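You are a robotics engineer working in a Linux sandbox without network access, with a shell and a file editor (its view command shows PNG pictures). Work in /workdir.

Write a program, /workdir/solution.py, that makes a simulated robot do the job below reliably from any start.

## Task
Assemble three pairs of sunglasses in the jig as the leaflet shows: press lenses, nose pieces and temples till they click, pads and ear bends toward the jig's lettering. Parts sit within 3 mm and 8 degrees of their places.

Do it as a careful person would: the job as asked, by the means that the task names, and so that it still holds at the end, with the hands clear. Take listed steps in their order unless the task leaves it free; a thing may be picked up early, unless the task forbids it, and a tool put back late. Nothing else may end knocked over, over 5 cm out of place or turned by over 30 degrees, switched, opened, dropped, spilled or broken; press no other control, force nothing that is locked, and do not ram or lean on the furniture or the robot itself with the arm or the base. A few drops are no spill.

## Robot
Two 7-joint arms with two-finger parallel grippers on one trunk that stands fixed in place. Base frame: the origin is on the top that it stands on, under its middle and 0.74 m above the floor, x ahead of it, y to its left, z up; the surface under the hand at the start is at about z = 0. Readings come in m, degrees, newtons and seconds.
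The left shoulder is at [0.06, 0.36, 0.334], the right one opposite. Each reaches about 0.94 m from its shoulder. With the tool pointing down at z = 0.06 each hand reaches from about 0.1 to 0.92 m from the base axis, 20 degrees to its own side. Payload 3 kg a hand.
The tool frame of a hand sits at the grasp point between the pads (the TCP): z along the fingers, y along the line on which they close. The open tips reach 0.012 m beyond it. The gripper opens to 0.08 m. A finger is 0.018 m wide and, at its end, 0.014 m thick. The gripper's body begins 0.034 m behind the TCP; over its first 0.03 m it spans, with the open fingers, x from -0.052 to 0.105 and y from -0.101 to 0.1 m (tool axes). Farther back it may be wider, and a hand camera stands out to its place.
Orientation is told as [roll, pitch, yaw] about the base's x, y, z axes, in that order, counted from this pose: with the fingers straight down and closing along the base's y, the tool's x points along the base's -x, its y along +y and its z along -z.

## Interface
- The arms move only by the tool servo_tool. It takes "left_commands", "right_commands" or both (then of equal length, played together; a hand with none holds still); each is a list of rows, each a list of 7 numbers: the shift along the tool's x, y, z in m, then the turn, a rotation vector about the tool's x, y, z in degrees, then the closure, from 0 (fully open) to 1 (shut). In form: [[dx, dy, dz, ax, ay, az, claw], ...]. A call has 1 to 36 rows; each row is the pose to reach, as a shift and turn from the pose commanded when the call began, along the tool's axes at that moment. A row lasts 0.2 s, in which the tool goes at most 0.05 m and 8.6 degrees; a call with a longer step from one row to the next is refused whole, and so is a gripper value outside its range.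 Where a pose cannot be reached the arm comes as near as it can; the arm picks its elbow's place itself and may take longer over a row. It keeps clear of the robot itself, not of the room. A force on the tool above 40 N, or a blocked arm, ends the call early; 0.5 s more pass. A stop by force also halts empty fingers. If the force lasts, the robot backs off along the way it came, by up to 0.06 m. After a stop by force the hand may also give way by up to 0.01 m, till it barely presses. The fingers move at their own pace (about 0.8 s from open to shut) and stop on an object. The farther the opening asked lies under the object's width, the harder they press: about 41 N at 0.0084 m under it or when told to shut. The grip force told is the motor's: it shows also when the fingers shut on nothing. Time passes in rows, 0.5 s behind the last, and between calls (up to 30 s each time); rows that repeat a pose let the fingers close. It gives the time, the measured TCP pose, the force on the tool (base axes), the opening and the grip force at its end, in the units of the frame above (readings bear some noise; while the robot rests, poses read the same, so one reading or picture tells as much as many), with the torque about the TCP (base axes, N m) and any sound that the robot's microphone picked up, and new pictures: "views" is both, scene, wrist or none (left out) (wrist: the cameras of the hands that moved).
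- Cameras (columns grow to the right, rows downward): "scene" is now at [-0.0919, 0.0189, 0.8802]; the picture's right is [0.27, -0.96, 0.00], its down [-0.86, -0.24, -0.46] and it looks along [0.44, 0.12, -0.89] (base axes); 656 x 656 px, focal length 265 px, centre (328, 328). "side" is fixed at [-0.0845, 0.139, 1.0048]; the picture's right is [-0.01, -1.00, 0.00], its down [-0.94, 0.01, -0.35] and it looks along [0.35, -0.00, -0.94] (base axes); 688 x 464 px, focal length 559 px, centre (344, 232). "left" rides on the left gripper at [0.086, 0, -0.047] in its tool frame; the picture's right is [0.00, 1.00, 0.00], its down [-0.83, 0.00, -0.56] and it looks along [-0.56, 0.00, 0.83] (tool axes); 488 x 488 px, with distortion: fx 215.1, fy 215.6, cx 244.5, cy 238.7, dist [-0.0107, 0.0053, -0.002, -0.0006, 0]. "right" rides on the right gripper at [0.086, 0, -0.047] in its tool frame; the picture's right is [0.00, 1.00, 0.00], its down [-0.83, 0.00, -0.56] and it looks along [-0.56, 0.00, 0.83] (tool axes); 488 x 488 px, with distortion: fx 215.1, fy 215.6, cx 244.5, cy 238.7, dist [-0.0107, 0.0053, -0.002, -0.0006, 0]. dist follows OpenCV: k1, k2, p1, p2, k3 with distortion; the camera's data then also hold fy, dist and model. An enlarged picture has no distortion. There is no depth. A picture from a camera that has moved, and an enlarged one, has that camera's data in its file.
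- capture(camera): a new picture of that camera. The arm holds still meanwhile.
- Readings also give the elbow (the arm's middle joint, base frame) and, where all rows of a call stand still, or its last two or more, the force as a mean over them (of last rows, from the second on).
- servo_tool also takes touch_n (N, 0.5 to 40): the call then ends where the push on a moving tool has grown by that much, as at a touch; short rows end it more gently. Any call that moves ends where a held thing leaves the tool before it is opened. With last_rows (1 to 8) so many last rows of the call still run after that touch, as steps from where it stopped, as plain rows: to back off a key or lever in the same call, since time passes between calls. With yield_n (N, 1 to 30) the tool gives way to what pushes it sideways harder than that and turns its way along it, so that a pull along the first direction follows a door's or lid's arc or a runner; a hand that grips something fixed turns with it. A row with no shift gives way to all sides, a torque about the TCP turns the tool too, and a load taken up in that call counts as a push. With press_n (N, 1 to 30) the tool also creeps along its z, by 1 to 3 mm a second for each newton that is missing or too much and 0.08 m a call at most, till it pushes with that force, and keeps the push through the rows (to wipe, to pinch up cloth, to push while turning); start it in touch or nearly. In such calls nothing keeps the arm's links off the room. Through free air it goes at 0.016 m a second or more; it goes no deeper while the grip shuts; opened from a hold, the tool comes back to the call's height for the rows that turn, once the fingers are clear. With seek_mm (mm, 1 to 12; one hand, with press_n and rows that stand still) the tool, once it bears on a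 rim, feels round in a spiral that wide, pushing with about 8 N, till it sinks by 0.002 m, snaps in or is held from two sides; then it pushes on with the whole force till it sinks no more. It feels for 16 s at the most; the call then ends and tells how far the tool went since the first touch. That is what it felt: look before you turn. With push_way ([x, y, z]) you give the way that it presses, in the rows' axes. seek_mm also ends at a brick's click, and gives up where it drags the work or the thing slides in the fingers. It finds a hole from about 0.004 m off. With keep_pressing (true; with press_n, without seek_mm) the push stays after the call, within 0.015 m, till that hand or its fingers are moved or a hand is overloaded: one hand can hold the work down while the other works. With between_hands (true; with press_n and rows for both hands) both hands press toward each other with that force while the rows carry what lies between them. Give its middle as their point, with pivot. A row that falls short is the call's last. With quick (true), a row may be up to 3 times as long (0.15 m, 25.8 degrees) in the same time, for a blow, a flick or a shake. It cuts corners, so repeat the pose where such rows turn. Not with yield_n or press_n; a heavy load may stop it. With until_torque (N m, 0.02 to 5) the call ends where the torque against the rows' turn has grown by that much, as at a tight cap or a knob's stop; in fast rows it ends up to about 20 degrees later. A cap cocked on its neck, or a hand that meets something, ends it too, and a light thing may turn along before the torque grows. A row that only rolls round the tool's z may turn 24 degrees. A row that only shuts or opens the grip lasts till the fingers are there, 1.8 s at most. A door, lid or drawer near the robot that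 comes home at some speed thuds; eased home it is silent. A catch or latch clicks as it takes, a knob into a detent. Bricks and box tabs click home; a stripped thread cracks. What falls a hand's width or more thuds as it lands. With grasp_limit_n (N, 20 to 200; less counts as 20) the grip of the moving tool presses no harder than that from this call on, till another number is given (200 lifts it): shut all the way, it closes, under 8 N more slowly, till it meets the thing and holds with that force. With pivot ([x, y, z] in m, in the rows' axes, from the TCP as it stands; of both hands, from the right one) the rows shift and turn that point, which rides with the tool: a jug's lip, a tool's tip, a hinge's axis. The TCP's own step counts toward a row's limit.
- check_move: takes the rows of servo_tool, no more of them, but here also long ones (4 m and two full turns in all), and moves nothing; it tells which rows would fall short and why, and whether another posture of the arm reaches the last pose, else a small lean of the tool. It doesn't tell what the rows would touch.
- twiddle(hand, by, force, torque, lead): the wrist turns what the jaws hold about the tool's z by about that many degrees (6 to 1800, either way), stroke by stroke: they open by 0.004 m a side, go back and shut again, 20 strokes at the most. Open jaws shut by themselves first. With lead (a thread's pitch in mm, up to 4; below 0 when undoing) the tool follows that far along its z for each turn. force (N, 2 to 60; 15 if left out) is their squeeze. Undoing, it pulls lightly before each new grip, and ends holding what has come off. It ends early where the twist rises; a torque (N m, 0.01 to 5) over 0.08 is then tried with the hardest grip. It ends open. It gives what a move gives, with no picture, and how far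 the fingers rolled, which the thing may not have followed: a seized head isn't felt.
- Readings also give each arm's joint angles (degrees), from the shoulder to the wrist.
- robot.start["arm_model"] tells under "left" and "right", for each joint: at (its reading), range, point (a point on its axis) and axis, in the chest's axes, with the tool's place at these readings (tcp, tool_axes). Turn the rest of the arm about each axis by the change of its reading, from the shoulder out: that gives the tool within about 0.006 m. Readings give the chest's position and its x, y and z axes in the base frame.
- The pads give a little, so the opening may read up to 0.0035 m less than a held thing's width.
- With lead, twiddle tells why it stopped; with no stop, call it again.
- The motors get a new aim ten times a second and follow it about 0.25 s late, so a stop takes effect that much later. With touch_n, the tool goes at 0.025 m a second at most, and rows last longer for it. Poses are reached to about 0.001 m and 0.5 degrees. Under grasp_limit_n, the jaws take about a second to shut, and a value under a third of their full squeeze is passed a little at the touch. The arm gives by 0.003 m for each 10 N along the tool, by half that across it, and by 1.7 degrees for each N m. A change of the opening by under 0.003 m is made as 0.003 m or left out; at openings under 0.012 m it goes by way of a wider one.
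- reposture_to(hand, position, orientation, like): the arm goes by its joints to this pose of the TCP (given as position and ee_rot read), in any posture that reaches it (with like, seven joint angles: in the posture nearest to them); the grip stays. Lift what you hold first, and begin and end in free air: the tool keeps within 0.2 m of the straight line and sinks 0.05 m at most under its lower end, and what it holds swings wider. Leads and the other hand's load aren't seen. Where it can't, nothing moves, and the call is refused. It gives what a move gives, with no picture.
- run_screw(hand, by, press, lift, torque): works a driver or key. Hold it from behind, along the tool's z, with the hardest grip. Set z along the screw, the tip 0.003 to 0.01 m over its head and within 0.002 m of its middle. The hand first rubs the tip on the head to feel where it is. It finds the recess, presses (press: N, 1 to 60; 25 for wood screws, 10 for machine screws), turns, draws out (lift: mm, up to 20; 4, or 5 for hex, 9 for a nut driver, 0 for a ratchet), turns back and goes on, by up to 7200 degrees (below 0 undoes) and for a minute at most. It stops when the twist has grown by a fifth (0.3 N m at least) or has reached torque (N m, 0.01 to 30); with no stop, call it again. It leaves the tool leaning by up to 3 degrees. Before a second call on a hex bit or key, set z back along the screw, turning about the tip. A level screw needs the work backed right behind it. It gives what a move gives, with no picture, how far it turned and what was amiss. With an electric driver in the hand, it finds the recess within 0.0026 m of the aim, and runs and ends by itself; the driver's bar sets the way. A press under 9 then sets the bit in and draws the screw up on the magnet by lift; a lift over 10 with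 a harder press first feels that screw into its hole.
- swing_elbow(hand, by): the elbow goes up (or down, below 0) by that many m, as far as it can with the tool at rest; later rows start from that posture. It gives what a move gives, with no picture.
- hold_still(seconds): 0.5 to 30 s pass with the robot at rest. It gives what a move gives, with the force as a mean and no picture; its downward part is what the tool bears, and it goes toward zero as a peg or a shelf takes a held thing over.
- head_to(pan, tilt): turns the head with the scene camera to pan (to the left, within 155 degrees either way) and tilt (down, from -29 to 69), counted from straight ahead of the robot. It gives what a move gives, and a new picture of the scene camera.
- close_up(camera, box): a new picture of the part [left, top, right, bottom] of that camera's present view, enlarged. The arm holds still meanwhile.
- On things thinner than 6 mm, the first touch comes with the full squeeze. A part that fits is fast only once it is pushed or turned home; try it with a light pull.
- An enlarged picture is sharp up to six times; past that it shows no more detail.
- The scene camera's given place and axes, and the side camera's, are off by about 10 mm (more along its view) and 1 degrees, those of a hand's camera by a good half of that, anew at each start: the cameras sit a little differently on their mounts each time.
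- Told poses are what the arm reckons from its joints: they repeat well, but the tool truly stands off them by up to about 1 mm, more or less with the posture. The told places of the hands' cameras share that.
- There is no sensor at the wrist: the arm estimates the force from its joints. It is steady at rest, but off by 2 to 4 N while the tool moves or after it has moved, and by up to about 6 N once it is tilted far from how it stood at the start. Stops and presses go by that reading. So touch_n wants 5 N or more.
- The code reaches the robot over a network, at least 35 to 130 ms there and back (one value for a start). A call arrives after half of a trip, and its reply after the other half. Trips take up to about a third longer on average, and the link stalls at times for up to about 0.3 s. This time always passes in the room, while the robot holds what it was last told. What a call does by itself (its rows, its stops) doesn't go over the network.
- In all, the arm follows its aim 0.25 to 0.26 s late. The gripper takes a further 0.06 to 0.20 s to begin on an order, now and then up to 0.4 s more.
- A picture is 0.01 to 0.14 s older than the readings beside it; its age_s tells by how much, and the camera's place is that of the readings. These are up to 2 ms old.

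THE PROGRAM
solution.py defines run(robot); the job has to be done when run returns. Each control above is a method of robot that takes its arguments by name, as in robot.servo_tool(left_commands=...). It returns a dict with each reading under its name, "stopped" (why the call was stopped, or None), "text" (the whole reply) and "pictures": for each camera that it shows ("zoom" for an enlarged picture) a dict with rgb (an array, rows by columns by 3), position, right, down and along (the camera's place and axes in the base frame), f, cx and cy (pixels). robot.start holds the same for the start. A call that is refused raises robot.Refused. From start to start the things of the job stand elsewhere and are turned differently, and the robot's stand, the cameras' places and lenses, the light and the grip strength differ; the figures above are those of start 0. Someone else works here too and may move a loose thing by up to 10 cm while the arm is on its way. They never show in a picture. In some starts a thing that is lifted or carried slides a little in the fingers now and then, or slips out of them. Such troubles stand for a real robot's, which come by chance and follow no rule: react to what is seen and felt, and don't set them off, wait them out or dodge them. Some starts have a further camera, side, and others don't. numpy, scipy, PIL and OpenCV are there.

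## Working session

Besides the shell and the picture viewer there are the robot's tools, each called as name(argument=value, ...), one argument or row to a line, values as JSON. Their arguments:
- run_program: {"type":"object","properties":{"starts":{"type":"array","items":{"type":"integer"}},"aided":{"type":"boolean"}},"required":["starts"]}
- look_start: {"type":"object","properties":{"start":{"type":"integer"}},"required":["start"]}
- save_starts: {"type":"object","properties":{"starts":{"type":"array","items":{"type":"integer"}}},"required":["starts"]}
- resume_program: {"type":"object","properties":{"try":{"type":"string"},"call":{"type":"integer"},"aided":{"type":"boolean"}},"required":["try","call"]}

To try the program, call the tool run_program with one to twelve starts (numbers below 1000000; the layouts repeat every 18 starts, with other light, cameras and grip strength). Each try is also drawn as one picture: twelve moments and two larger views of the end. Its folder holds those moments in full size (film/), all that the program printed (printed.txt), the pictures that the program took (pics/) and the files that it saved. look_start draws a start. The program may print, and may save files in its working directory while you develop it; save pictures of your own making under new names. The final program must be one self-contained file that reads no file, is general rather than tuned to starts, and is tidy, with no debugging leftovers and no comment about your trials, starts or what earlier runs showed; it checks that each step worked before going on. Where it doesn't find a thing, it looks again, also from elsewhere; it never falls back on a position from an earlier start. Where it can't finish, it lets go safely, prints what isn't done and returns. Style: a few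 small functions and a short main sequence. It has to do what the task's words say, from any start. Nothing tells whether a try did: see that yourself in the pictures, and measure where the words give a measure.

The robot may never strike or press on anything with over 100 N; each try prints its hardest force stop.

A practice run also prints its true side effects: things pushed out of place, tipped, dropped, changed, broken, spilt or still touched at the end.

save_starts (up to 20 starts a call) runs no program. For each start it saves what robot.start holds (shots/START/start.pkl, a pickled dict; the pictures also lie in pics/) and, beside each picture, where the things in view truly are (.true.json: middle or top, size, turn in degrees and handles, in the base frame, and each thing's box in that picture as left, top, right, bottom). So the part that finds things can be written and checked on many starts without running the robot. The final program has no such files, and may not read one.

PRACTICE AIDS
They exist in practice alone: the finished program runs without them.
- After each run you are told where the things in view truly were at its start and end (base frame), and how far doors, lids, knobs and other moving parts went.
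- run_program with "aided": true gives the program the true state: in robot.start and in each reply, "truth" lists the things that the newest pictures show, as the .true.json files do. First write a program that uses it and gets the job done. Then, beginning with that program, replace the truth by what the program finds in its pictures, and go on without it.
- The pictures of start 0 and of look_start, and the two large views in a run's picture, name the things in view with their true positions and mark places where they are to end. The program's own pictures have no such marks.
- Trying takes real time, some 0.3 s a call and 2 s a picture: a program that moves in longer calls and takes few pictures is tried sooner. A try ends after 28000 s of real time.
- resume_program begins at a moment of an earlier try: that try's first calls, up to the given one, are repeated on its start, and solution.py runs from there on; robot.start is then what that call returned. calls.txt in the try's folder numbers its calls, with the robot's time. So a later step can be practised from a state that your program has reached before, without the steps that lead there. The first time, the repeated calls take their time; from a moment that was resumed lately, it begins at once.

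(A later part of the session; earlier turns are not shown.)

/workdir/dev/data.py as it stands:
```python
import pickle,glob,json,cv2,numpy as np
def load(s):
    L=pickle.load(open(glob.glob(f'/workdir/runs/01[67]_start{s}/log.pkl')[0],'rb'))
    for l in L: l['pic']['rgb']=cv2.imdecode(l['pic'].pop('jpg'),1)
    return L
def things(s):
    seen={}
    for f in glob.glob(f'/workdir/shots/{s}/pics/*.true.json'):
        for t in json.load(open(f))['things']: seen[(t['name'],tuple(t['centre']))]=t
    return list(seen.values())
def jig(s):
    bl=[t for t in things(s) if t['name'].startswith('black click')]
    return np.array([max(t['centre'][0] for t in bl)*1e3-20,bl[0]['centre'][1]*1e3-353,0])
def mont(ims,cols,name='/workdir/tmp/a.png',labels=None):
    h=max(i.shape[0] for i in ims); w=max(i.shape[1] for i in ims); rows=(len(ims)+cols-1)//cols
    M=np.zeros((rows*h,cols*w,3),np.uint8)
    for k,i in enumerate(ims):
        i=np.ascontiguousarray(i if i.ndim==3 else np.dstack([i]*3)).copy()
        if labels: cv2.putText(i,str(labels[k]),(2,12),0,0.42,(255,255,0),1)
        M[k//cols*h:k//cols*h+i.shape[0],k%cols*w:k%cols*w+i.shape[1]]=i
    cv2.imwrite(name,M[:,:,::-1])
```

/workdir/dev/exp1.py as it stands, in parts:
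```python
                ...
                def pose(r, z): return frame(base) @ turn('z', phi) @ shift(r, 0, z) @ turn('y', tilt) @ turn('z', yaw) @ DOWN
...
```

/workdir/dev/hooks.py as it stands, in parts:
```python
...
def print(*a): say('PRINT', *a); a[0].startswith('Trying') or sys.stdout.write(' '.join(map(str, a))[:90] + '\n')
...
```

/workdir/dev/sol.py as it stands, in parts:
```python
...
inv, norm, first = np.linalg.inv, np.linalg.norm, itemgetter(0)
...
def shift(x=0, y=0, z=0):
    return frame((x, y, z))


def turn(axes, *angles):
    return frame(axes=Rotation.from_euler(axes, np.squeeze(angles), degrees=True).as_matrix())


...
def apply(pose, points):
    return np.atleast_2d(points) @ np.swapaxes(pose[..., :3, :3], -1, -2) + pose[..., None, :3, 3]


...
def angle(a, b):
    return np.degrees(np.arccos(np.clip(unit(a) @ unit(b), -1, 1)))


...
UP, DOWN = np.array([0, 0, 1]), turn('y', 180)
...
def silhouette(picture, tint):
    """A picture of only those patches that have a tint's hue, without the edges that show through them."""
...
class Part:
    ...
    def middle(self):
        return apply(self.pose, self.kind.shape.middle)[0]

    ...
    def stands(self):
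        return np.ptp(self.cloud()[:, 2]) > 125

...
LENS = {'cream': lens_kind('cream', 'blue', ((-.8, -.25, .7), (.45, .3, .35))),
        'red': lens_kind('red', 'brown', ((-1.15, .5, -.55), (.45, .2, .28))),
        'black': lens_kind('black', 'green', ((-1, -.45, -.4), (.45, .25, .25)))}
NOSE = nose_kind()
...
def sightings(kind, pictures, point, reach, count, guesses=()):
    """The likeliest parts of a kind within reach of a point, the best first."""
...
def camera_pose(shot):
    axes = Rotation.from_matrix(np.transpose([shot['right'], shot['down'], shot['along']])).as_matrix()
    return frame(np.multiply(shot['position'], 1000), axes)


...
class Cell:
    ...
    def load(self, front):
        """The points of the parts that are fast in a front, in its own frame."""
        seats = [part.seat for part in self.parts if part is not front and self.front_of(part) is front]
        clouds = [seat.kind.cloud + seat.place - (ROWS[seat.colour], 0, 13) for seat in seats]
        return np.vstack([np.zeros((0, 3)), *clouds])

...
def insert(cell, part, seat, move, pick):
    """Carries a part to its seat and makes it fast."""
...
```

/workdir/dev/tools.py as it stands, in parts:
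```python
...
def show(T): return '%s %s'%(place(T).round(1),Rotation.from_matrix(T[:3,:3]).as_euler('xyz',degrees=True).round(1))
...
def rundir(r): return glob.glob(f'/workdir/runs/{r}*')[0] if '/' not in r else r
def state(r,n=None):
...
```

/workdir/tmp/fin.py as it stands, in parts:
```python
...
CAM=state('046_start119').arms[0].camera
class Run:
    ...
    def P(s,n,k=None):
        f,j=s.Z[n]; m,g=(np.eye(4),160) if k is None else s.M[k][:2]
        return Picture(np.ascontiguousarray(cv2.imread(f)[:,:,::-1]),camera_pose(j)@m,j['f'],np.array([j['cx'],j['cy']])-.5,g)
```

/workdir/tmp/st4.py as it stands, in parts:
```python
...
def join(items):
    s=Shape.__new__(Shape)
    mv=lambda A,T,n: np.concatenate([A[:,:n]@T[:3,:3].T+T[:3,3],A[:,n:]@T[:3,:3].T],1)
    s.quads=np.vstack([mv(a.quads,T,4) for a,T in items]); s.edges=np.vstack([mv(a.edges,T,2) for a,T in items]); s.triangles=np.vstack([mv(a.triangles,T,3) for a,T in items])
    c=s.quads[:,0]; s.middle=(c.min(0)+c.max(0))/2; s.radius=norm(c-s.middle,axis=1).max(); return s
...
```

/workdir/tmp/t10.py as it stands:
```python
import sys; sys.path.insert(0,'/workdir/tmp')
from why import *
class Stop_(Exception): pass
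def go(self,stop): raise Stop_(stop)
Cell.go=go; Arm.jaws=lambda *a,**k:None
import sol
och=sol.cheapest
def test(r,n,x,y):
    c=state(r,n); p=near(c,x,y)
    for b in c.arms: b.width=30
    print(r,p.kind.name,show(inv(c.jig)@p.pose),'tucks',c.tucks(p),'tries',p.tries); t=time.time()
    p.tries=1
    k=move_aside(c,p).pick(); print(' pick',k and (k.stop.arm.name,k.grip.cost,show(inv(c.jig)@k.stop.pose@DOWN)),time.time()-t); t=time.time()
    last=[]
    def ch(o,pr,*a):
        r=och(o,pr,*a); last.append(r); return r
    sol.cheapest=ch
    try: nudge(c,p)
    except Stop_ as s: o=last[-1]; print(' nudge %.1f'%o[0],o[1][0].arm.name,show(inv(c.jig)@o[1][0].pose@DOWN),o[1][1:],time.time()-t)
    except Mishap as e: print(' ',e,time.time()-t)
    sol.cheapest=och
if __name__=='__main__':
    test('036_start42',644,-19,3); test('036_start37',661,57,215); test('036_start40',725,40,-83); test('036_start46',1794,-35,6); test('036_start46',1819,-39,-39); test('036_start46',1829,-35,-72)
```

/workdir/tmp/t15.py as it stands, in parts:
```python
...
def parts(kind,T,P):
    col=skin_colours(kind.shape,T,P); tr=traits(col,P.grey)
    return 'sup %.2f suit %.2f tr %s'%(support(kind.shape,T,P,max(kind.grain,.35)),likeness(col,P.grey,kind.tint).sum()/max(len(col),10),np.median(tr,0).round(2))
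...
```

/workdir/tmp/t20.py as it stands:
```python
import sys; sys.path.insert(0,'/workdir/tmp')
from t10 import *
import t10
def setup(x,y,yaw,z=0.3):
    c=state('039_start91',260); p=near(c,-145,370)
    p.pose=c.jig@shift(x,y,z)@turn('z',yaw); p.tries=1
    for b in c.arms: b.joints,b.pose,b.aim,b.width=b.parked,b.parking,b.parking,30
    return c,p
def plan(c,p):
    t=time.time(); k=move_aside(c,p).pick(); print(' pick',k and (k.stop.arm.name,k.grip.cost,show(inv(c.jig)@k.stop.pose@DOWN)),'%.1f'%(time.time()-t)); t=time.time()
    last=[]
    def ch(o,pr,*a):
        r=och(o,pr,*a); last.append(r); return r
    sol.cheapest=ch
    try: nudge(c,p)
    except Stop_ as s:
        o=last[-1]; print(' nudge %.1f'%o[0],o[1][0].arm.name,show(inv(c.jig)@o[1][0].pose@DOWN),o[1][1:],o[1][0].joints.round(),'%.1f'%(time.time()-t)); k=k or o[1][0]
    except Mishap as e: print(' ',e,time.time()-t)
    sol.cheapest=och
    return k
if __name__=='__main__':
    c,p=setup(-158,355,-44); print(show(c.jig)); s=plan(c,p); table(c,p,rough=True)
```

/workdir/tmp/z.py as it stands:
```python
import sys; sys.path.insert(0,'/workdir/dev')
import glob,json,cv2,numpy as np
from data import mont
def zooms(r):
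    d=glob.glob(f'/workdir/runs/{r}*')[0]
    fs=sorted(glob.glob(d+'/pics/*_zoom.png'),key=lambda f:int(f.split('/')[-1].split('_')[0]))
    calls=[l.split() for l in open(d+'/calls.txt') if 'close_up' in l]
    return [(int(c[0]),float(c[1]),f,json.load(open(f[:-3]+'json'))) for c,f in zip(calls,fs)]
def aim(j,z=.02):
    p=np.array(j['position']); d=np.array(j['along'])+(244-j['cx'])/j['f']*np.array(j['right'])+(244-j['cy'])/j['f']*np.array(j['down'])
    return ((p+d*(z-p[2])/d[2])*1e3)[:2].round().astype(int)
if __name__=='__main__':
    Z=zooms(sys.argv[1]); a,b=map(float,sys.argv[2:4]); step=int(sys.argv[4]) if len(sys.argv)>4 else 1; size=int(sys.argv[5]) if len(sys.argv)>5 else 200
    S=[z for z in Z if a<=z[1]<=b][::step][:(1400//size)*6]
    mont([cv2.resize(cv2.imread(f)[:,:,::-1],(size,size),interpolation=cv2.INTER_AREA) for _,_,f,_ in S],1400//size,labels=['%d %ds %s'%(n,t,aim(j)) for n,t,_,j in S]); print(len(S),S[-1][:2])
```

View /workdir/tmp/b.png

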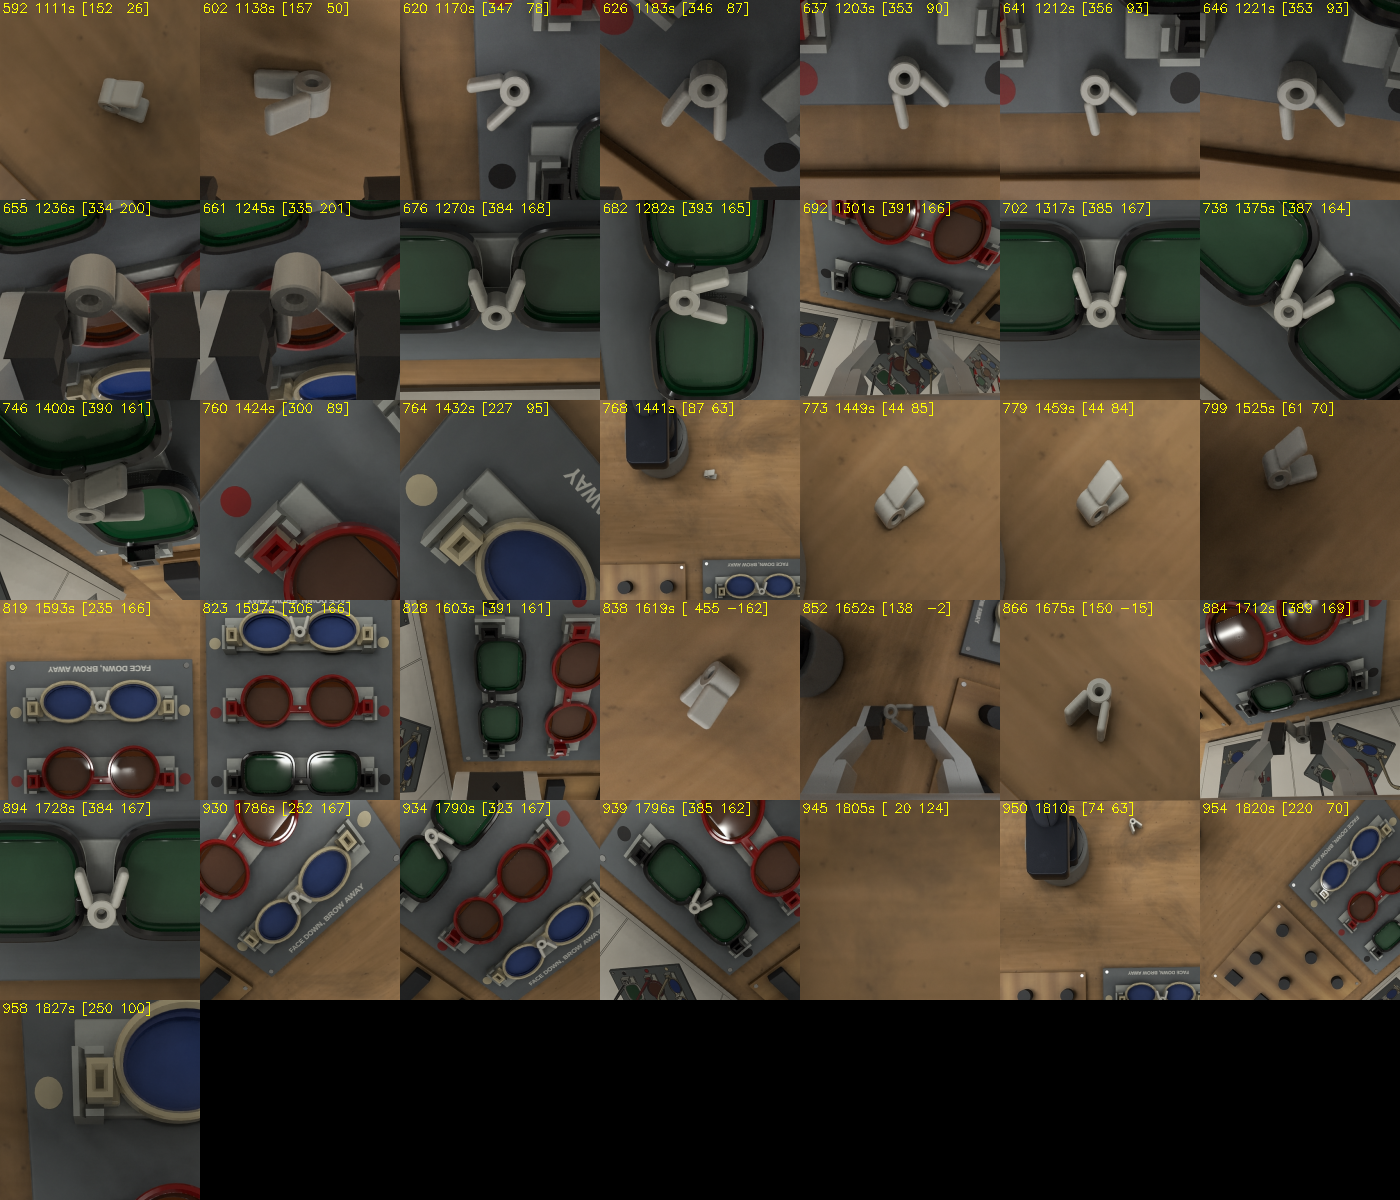

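View /workdir/tmp/a.png

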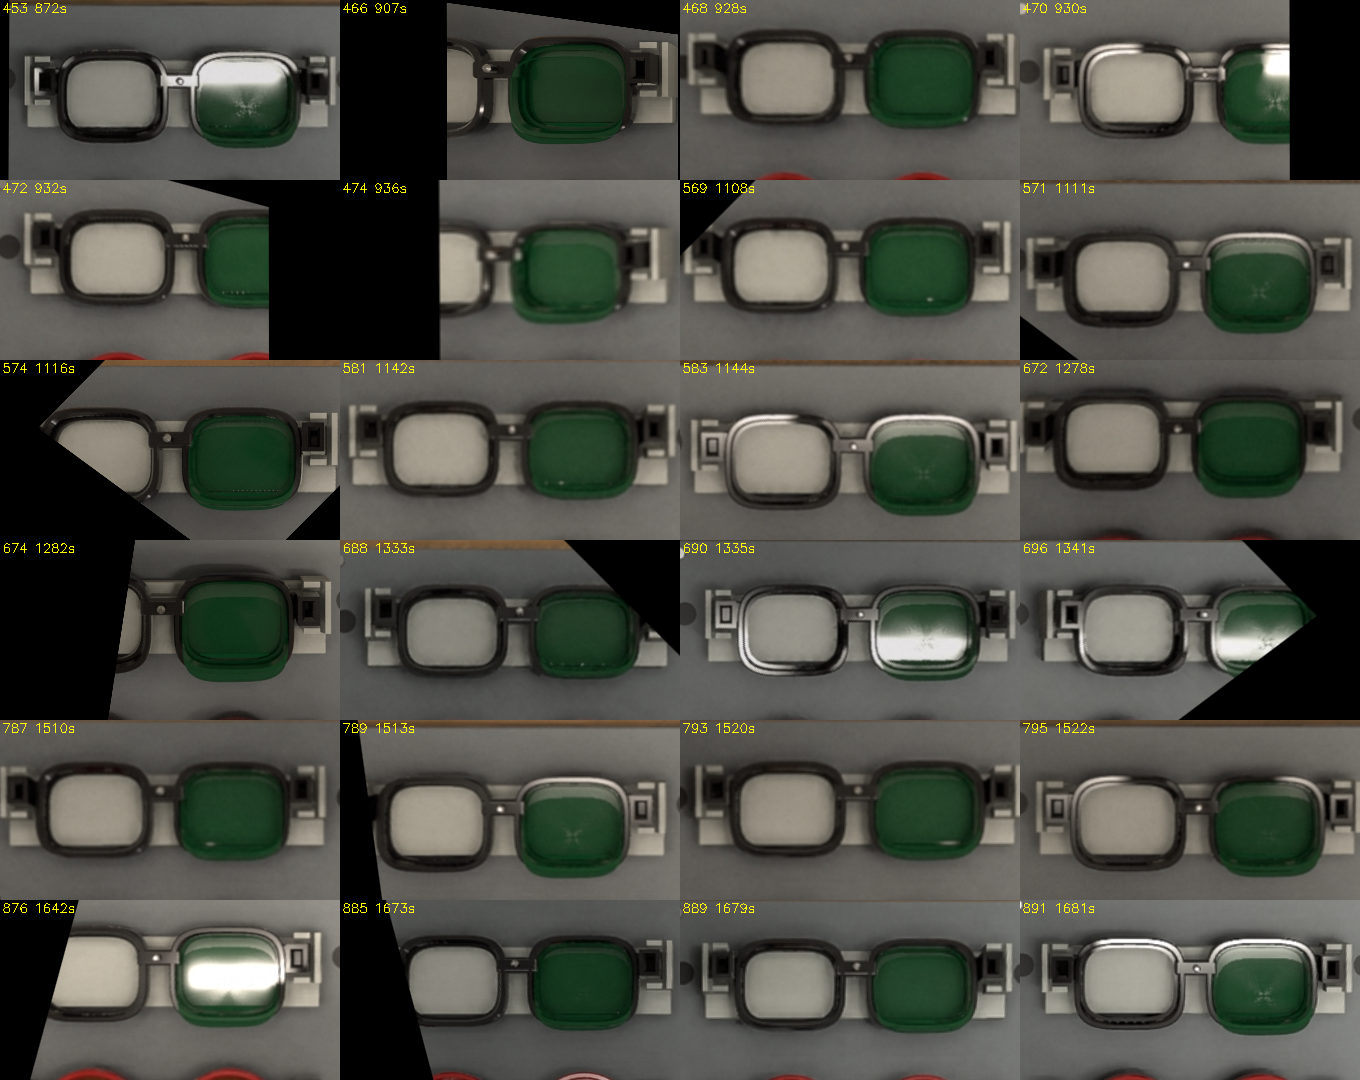

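```bash
cd /workdir && cat > tmp/t45.py <<'E'
import sys; sys.path.insert(0,'/workdir/tmp')
from t20 import *
def st(r,x,y,yaw,rest=0,gone=0):
    d=rundir(r); ns=sorted(int(f.split('/')[-1][:-4]) for f in glob.glob(d+'/s/*.pkl'))
    for n in ns[::-1]:
        S=pickle.load(open(f'{d}/s/{n}.pkl','rb'))
        if any(p[0]=='nose piece' and not p[3] for p in S['parts']): break
    c=state(r,n); p=next(q for q in c.parts if q.kind is NOSE and not q.seat)
    lying=NOSE.rests[rest]@shift(*-NOSE.shape.middle); p.pose=shift(x,y,-apply(lying,NOSE.cloud)[:,2].min())@turn('z',yaw)@lying; p.tries=3
    for q in sorted([q for q in c.parts if q.stands()],key=lambda q:q.pose[0,3])[:gone]: c.parts.remove(q)
    for b in c.arms: b.joints,b.pose,b.aim,b.width=b.parked,b.parking,b.parking,30
    print(r,show(c.jig),x,y,yaw,gone); return c,p
if __name__=='__main__':
    for g in (0,3): plan(*st('048_start117',174,355,0,0,g))
    for a in ((44,85,0,2),(-10,125,0,0),(10,125,90,0),(30,90,45,0)): plan(*st('046_start132',*a))
E
timeout 200 python tmp/t45.py; python - <<'E'
import sys; sys.path.insert(0,'/workdir/tmp')
from fin import *
for r,ns in (('053_start149',(736,)),('053_start150',(602,746,799))):
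    for n,t,f,j in zooms(r):
        if n in ns: T=camera_pose(j)@inv(CAM); print(r,n,show(T@DOWN),angle(-T[:3,2],UP))
from z import aim
print(' '.join('%d:%d(%d,%d)'%(n,t,*aim(j)) for n,t,f,j in zooms('053_start149') if 2255<t<2530))
print(' '.join('%d:%d(%d,%d)'%(n,t,*aim(j)) for n,t,f,j in zooms('053_start150') if 1440<t<1600))
E
sed -n '736,746p' runs/053_start149/calls.txt | tr '\n' ';'; sed -n '779,816p' runs/053_start150/calls.txt | tr '\n' ';'
```

```text
053_start149 736 [ 446.5 -211.2   54.3] [ 0.  -0.1 10. ] 0.06466048995376282
053_start150 602 [144.8  39.3  52.9] [   0.1   -0.  -150. ] 0.0930731665873817
053_start150 746 [388.9 168.7  75.2] [ -0.1 -35.   70.2] 35.0304836101841
053_start150 799 [163.2 -32.   83.3] [ -0.2  34.3 -45.2] 34.28496284830427
1088:2255(297,308) 1097:2272(424,387) 1098:2272(459,351) 1112:2297(174,354) 1114:2298(175,354) 1117:2312(175,355) 1119:2313(175,354) 1161:2429(175,354) 1163:2430(174,354) 1204:2519(394,-80) 1209:2527(376,-80) 1211:2529(308,-79)
768:1441(87,63) 770:1446(43,82) 773:1449(44,85) 776:1456(42,83) 779:1459(44,84) 797:1523(60,65) 799:1525(61,70) 817:1591(235,165) 819:1593(235,166) 821:1595(307,166) 823:1597(306,166) 825:1599(379,166)
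736 1518.8 s close_up;737 1520.2 s servo_tool;738 1522.2 s servo_tool;739 1526.0 s servo_tool;740 1529.0 s servo_tool;741 1530.4 s servo_tool;742 1531.6 s servo_tool;743 1533.5 s servo_tool;744 1534.9 s servo_tool;745 1536.1 s reposture_to;746 1536.2 s close_up;779 1459.6 s close_up;780 1491.0 s reposture_to;781 1492.5 s reposture_to;782 1494.0 s reposture_to;783 1496.5 s reposture_to;784 1498.0 s reposture_to;785 1500.3 s reposture_to;786 1501.9 s reposture_to;787 1502.9 s servo_tool;788 1504.8 s servo_tool;789 1508.6 s servo_tool;790 1511.6 s servo_tool;791 1513.4 s servo_tool;792 1516.1 s reposture_to;793 1517.8 s reposture_to;794 1519.4 s reposture_to;795 1520.9 s reposture_to;796 1523.0 s reposture_to;797 1523.0 s close_up;798 1525.1 s reposture_to;799 1525.1 s close_up;800 1556.4 s reposture_to;801 1557.7 s reposture_to;802 1559.4 s reposture_to;803 1561.1 s reposture_to;804 1562.8 s reposture_to;805 1564.6 s reposture_to;806 1565.5 s servo_tool;807 1567.9 s servo_tool;808 1571.6 s servo_tool;809 1577.2 s servo_tool;810 1579.3 s servo_tool;811 1581.2 s reposture_to;812 1582.9 s reposture_to;813 1585.2 s reposture_to;814 1586.8 s reposture_to;815 1589.2 s reposture_to;816 1591.0 s reposture_to;Traceback (most recent call last):
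  File "/workdir/tmp/t45.py", line 14, in <module>
    for g in (0,3): plan(*st('048_start117',174,355,0,0,g))
                          ~~^^^^^^^^^^^^^^^^^^^^^^^^^^^^^^
  File "/workdir/tmp/t45.py", line 8, in st
    c=state(r,n); p=next(q for q in c.parts if q.kind is NOSE and not q.seat)
              ^
UnboundLocalError: cannot access local variable 'n' where it is not associated with a value
```

```bash
cd /workdir/tmp && cat > t46.py <<'E'
from fin import *
from z import aim
R=Run('053_start144',(365,20)); kind=LENS['black']
near=[n for n in sorted(R.Z) if n>450 and R.Z[n][1]['f']>600 and norm(aim(R.Z[n][1])-(435,-13))<35]; print([(n,*aim(R.Z[n][1]).tolist(),round(R.Z[n][1]['f'])) for n in near])
seat=shift(437,-13,15.6)
for a,b in zip(near[::2],near[1::2]):
  for k in (0,1):
    pics=[R.P(a,k),R.P(b,k)]; pics+=[silhouette(p,kind.tint) for p in pics]
    f=sightings(kind,pics,apply(seat,kind.shape.middle)[0],20,1,[shift(z=4)@seat])
    print(a,b,k,[(round(float(q.merit),2),*(q.middle()-apply(seat,kind.shape.middle)[0]).round().astype(int).tolist(),int(angle(q.pose[:3,2],UP))) for q in f[:9]])
E
timeout 150 python t46.py
```

```text
(no output)
```

```bash
cd /workdir; ls; cat build.sh; wc -l src/*.py; diff <(cat solution.py) tmp/solution_053.py && echo same
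```

```text
build.sh
dev
pics
runs
shots
solution.py
src
start0
tmp
#!/bin/bash
# build.sh [dev]: joins src/*.py into sol.py (for offline tests) and, with an argument, into solution.py
cd /workdir; cat src/*.py > dev/sol.py
[ "$1" = final ] && cp dev/sol.py solution.py
[ "$1" = dev ] && cat dev/sol.py dev/hooks.py > solution.py
exit 0
    91 src/10_geometry.py
   167 src/20_shapes.py
   245 src/30_vision.py
   197 src/40_parts.py
   257 src/50_arm.py
   168 src/60_plan.py
   251 src/70_cell.py
   633 src/80_job.py
  2009 total
same
```

```bash
cd /workdir; cat src/70_cell.py
```

```text
# ---------------------------------------------------------------- looking about

POLE = Shape(solid(lathe(-20, 0, [(75, 0), (75, 900)]))).cloud(15)
SPOTS = [(x, y, 14) for y in range(-375, 376, 150) for x in (-200, -50, 100)]
SPOTS += [(250, y, 14) for y in (375, 225, -225, -375)] + [(x, 510, 14) for x in (-200, -50, 100, 250)]
SPOTS += [(-330, y, 14) for y in range(-375, 511, 150)]


class Cell:
    """The two arms, and what is known of the things before them. One arm works while the other is parked."""

    def __init__(self, robot):
        self.arms = [Arm(robot, name) for name in ('left', 'right')]
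        self.arm, self.jig, self.leaflet, self.heights = None, None, None, None
        self.fixtures, self.parts = np.zeros((0, 3)), []

    def room(self, arm, passed=None):
        """The room that an arm has, once the other one has made way if it can."""
        clouds = [part.cloud() for part in self.parts if not {part, self.front_of(part)} & {passed, arm.held}]
        other = self.other(arm)
        body = other.body(other.parked if other is self.arm and other.held in (None, passed) else other.joints)
        return Room(arm, np.vstack([self.fixtures, POLE, *clouds, self.overhangs(), arm.foot, body]))

    def other(self, arm):
        return self.arms[arm is self.arms[0]]

    def front_of(self, part):
        """The front that a part is fast in, or else the part itself."""
        return next((front for front in self.parts if part.seat and front.kind is FRONT[part.seat.colour]), part)

    def load(self, front):
        """The points of the parts that are fast in a front, in its own frame."""
        seats = [part.seat for part in self.parts if part is not front and self.front_of(part) is front]
        clouds = [seat.kind.cloud + seat.place - (ROWS[seat.colour], 0, 13) for seat in seats]
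        return np.vstack([np.zeros((0, 3)), *clouds])

    def seated_fronts(self):
        return [part for part in self.parts if part.seat and part.kind in FRONT.values()]

    def overhangs(self):
        """Points just outside the lower edges of the seated fronts, which overhang their nests and tip at a touch."""
        edges = [apply(front.pose, front.kind.cloud * (1.07, 1, 1)) for front in self.seated_fronts()]
        return np.vstack([np.zeros((0, 3)), *[points[points[:, 2] < 14] for points in edges]])

    def tucks(self, part):
        """Tells whether a part may reach under a seated front."""
        points = part.cloud()
        return points[:, 2].min() < 12 and (KDTree(self.overhangs()).query(points[points[:, 2] < 15.5])[0] < 4).any()

    def blockers(self, passed=None):
        """The tall things that may hide something, as (shape, pose) pairs."""
        temples = [(part.kind.shape, part.pose) for part in self.parts
                   if part.stands() and part not in (passed, self.arm.held)]
        return [(LEAFLET, self.jig @ self.leaflet), (HOLDERS, self.jig), *temples]

    def park(self, arm):
        travel(Stop(arm, arm.parking, arm.parking, arm.parked), self.room(arm))

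    def go(self, stop):
        if self.arm and stop.arm is not self.arm:
            self.park(self.arm)
        self.arm = stop.arm
        travel(stop, self.room(stop.arm))

    def switch_cost(self, arm):
        return 0 if arm is self.arm else 1.5

    def viewpoint(self, point, radius, distance, slant=0, heading=None, unlike=(), arms=None, turning=150):
        """A stop from which a camera sees a ball: at about a slant and a heading, and unlike some pictures."""
        options, room = [], cache(self.room)
        for arm, yaw, pitch, aside in product(arms or self.arms, yaws(45), (-15, 0, 17, 34), (0, -17, -34)):
            attitude = yaw @ turn('y', pitch) @ DOWN
            camera = attitude @ arm.camera @ arm.mount
            sight = (camera @ turn('x', -aside))[:3, 2]
            pose = frame(point - distance * sight - place(camera)) @ attitude
            if abs(aside) + np.degrees(np.arctan(radius / distance)) < 47:
                cost = sum(8 * np.exp(-(angle(sight, point - place(other.camera)) / 25) ** 2) for other in unlike)
                cost += abs(angle(-sight, UP) - slant) / 20 + norm(twist(inv(arm.pose) @ pose)[3:]) / turning
                cost += 0 if heading is None else angle(sight * (1, 1, 0), heading) / 30 - 4 * sight[2]
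                options.append((cost + reach_estimate(arm, pose) + self.switch_cost(arm), (arm, pose)))

        def price(arm, pose):
            return room(arm).around_hand(pose[None], 30)[0] > 25 and room(arm).posture(pose, pose, arm.joints)

        if offer := cheapest(options, price):
            return offer[1]
        if distance < 450:
            return self.viewpoint(point, radius, 1.25 * distance, slant, heading, unlike, arms, turning)
        raise Mishap('no camera can be brought to a place')

    def look(self, point, radius, distance, passed=None, **wishes):
        """Brings a camera to a ball and takes a picture of it. A view that cannot be reached gives way to another."""
        persist(lambda: self.go(self.viewpoint(point, radius, distance, **wishes)))
        return self.arm.snap(point, radius, self.blockers(passed))

    def glance(self, point, radius, line):
        """A picture of a ball along a level line, taken by the idle arm while the working one stays."""
        arm = self.other(self.arm)
        heading = line * np.sign(line[:2] @ (point[:2] - arm.base))
        try:
            travel(self.viewpoint(point, radius, 340, 50, heading, arms=[arm]), self.room(arm))
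            return arm.snap(point, radius, [*self.blockers(), self.arm.outline()])
        finally:
            self.park(arm)

    def set_jig(self, pose):
        self.jig, self.heights = pose, relief([(STATION, pose)])
        leaflet = apply(self.leaflet, LEAFLET.cloud(6))
        cloud = np.vstack([STATION.cloud(3), HOLDERS.cloud(3), SURROUNDINGS.cloud(15), leaflet])
        self.fixtures = apply(pose, cloud[cloud[:, 2] > 1])

    def find_station(self):
        """Finds the jig with its trays, and the leaflet behind it, in views from high up."""
        pictures, found = [], []
        for y in (100, -100, 300, -300):
            point = np.array([430, y, 10])
            self.go(self.viewpoint(point, 500, 550))
            pictures.append(self.arm.snap())
            for pose in matches(STATION, (0, 9), yaws(4), pictures[-1], point, 350, 4)[:3]:
                pose = fit(STATION, pose, pictures[-1:], (6, 6, 6, 1, 1, 2, 6), 2)
                found.append((support(STATION, pose, pictures[-1], 2), pose))
            mark, pose = max(found, key=first)
            if mark > .45 and y < 0:
                break
        if mark < .3:
            raise Mishap('the jig was not found')
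        sheets = [fit(SHEET, pose @ shift(x, y), pictures, (8, 15, .1, .1, .1, 3, 0), 2, np.eye(4))
                  for x, y in product((145, 170), range(-140, 141, 35))]
        sheet = max(sheets, key=lambda sheet: sum(support(SHEET, sheet, picture, 2) for picture in pictures))
        self.leaflet = level(inv(pose) @ sheet, 0)
        self.set_jig(level(pose, 0))
        self.parts = [Part(TEMPLE['cream'], self.jig @ slot, 0) for slot in RACK]

    def calibrate(self, arm):
        """Finds how a hand's camera truly sits, from views of the jig and of the fingers."""
        pictures, views, greys = [], [], []
        while len(views) < 6 and len(pictures) < 9:
            pictures.append(self.look(place(self.jig), 175, 290, slant=30, unlike=pictures, arms=[arm]))
            pose = fit(JIG, self.jig, pictures[-1:], (8, 8, 8, 1, 1, 1, 4), .8)
            pose = polish(JIG, pose, pictures[-1:], (10, 10, 10, 3, 3, 3, 0), .55)
            if support(JIG, pose, pictures[-1], .55) > .5:
                views.append((pictures[-1].camera, pose))
                greys.append(np.median(skin_colours(NESTS, pose, pictures[-1]), 0))
        if len(views) < 4:
            raise Mishap(f'the {arm.name} camera does not show the jig')
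        mount, _ = solve_mount(self.jig, views, [])
        arm.jaws(30)
        picture, fingers = arm.snap(place(arm.pose), 30), Shape(*finger_solids(30))
        picture.camera, picture.blockers = inv(arm.pose) @ picture.camera, []
        pose = fit(fingers, picture.camera @ inv(picture.camera @ mount), [picture], (1, 1, 1, 1, 1, 1, 0), .2)
        pose = polish(fingers, pose, [picture], (5, 5, 5, 2, 2, 2, 0), .15)
        arm.mount, jig = solve_mount(self.jig, views, [(picture.camera, pose)])
        arm.grey = np.median(greys, 0)
        arm.jaws(80)
        self.set_jig(jig)

    def read_rack(self):
        """Tells which temples stand in the rack."""
        middle, pictures = apply(self.jig, HOLDERS.middle + (0, 10, 60))[0], []
        for _ in range(2):
            pictures.append(self.look(middle, 150, 320, slant=45, unlike=pictures))
            pictures[-1].blockers = pictures[-1].blockers[:3]
        self.parts = [part for part in self.parts if part.seat or not part.stands()]
        for slot in RACK:
            pose = fit(TEMPLE['cream'].shape, self.jig @ slot, pictures, (.4, .4, .3, .7, .7, .7, 0), .6, np.eye(4))
            choices = [Part(kind, pose, merit(kind, pose, pictures)) for kind in TEMPLE.values()]
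            part = max(choices, key=lambda choice: choice.merit)
            if part.merit > part.kind.sure / 2:
                self.parts.append(part)

    def is_known(self, found, passed=None, within=10):
        return any(norm((part.middle() - found.middle())[:2]) < (within if part.seat else max(15, within))
                   for part in self.parts if part.kind is found.kind and part is not passed)

    def buries(self, part):
        """Tells whether a part would stick in the jig, a tray or the leaflet, whose lower edge is a little raised."""
        x, y, z = apply(inv(self.jig @ self.leaflet), part.cloud()).T
        depth = -np.quantile(relief([(STATION, self.jig)], 0)(part.cloud()), .1)
        return depth > 4.5 or np.mean((abs(y) < 215) & (x > np.maximum(15, .58 * z))) > .3

    def views(self, part):
        """Pictures of a lying part from two sides. A lens that stands on its edge is seen by its faces."""
        radius, normal, pictures = part.kind.shape.radius, part.pose[:3, 2], []
        on_edge = part.kind in LENS.values() and abs(normal[2]) < .4
        for turning, side in ((150, 1), (40, -1)):
            pictures.append(self.look(part.middle(), radius + 22, radius + 170, part, slant=15, unlike=pictures,
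                                      heading=side * normal if on_edge else None, turning=turning))
        return pictures

    def inspect(self, part):
        """Measures a lying part. Tells whether it was there. One that is known already need not show as well."""
        kind, middle, pictures = part.kind, part.middle(), self.views(part)
        needed = kind.sure * (.7 if part in self.parts else 1)
        if kind in LENS.values() and norm(middle - place(self.jig)) < 150:
            pictures += [silhouette(picture, kind.tint) for picture in pictures]
        found = sightings(kind, pictures, middle, 20, 1, [part.pose])
        found = [new for new in found if new.merit > needed and not self.is_known(new, part) and not self.buries(new)]
        if found:
            part.pose, part.merit = found[0].pose, found[0].merit
            self.settle(part)
        return bool(found)

    def settle(self, part):
        """Lets a measured part rest on what is just under it, and a flat one lie level."""
        if part.is_flat():
            normal = part.pose[:3, 2] * np.sign(part.pose[2, 2])
            part.pose = frame(place(part.pose), turn_between(normal, UP) @ part.pose[:3, :3])
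        gap = self.heights(part.cloud()).min()
        part.pose = shift(z=-max(gap, -1.5) * (gap < 2.5)) @ part.pose

    def missing(self):
        known = [part.kind for part in self.parts if not part.is_doubtful()]
        return [kind for kind in KINDS if known.count(kind) < kind.count]

    def scan(self, spot):
        """Looks for the missing parts round a spot, and more closely at those that are unclear or tilted."""
        picture = self.look(spot, 165, 380)
        for kind in self.missing():
            doubted = []
            for part in sightings(kind, [picture], spot, 80, kind.count):
                fresh = all(norm(part.middle() - middle) > 15 for middle in doubted) and not self.is_known(part)
                if fresh and part.merit > .6 * kind.sure and kind in self.missing():
                    doubted.append(part.middle())
                    plain = part.merit > 1.6 * kind.sure and abs(part.pose[2, 2]) > .95 and not self.buries(part)
                    if plain and not self.is_known(part, within=40) or self.inspect(part):
                        self.parts.append(part)

    def search(self, near=None, stray=45):
        """Looks over the table, from near a point on, until all parts are known."""
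        if set(self.missing()) & set(TEMPLE.values()):
            self.read_rack()
        spots = apply(self.jig @ shift(*rng.uniform(-stray, stray, 2)), SPOTS)
        for spot in spots if near is None else spots[np.argsort(norm(spots - near, axis=1))]:
            if self.missing() and spot[0] > 0:
                with suppress(Mishap):
                    self.scan(spot)
        for part in self.parts:
            part.tries += part.is_doubtful()

    def prepare(self):
        """Parks the arms, finds the station, calibrates the cameras and finds the parts."""
        for step, arm in product((Arm.straighten, self.park), self.arms):
            persist(step, arm)
        persist(self.find_station)
        for arm in sorted(self.arms, key=self.switch_cost):
            persist(self.calibrate, arm)
        persist(lambda: self.search(stray=0))
        for part in self.parts:
            part.may_have_tumbled = False
```

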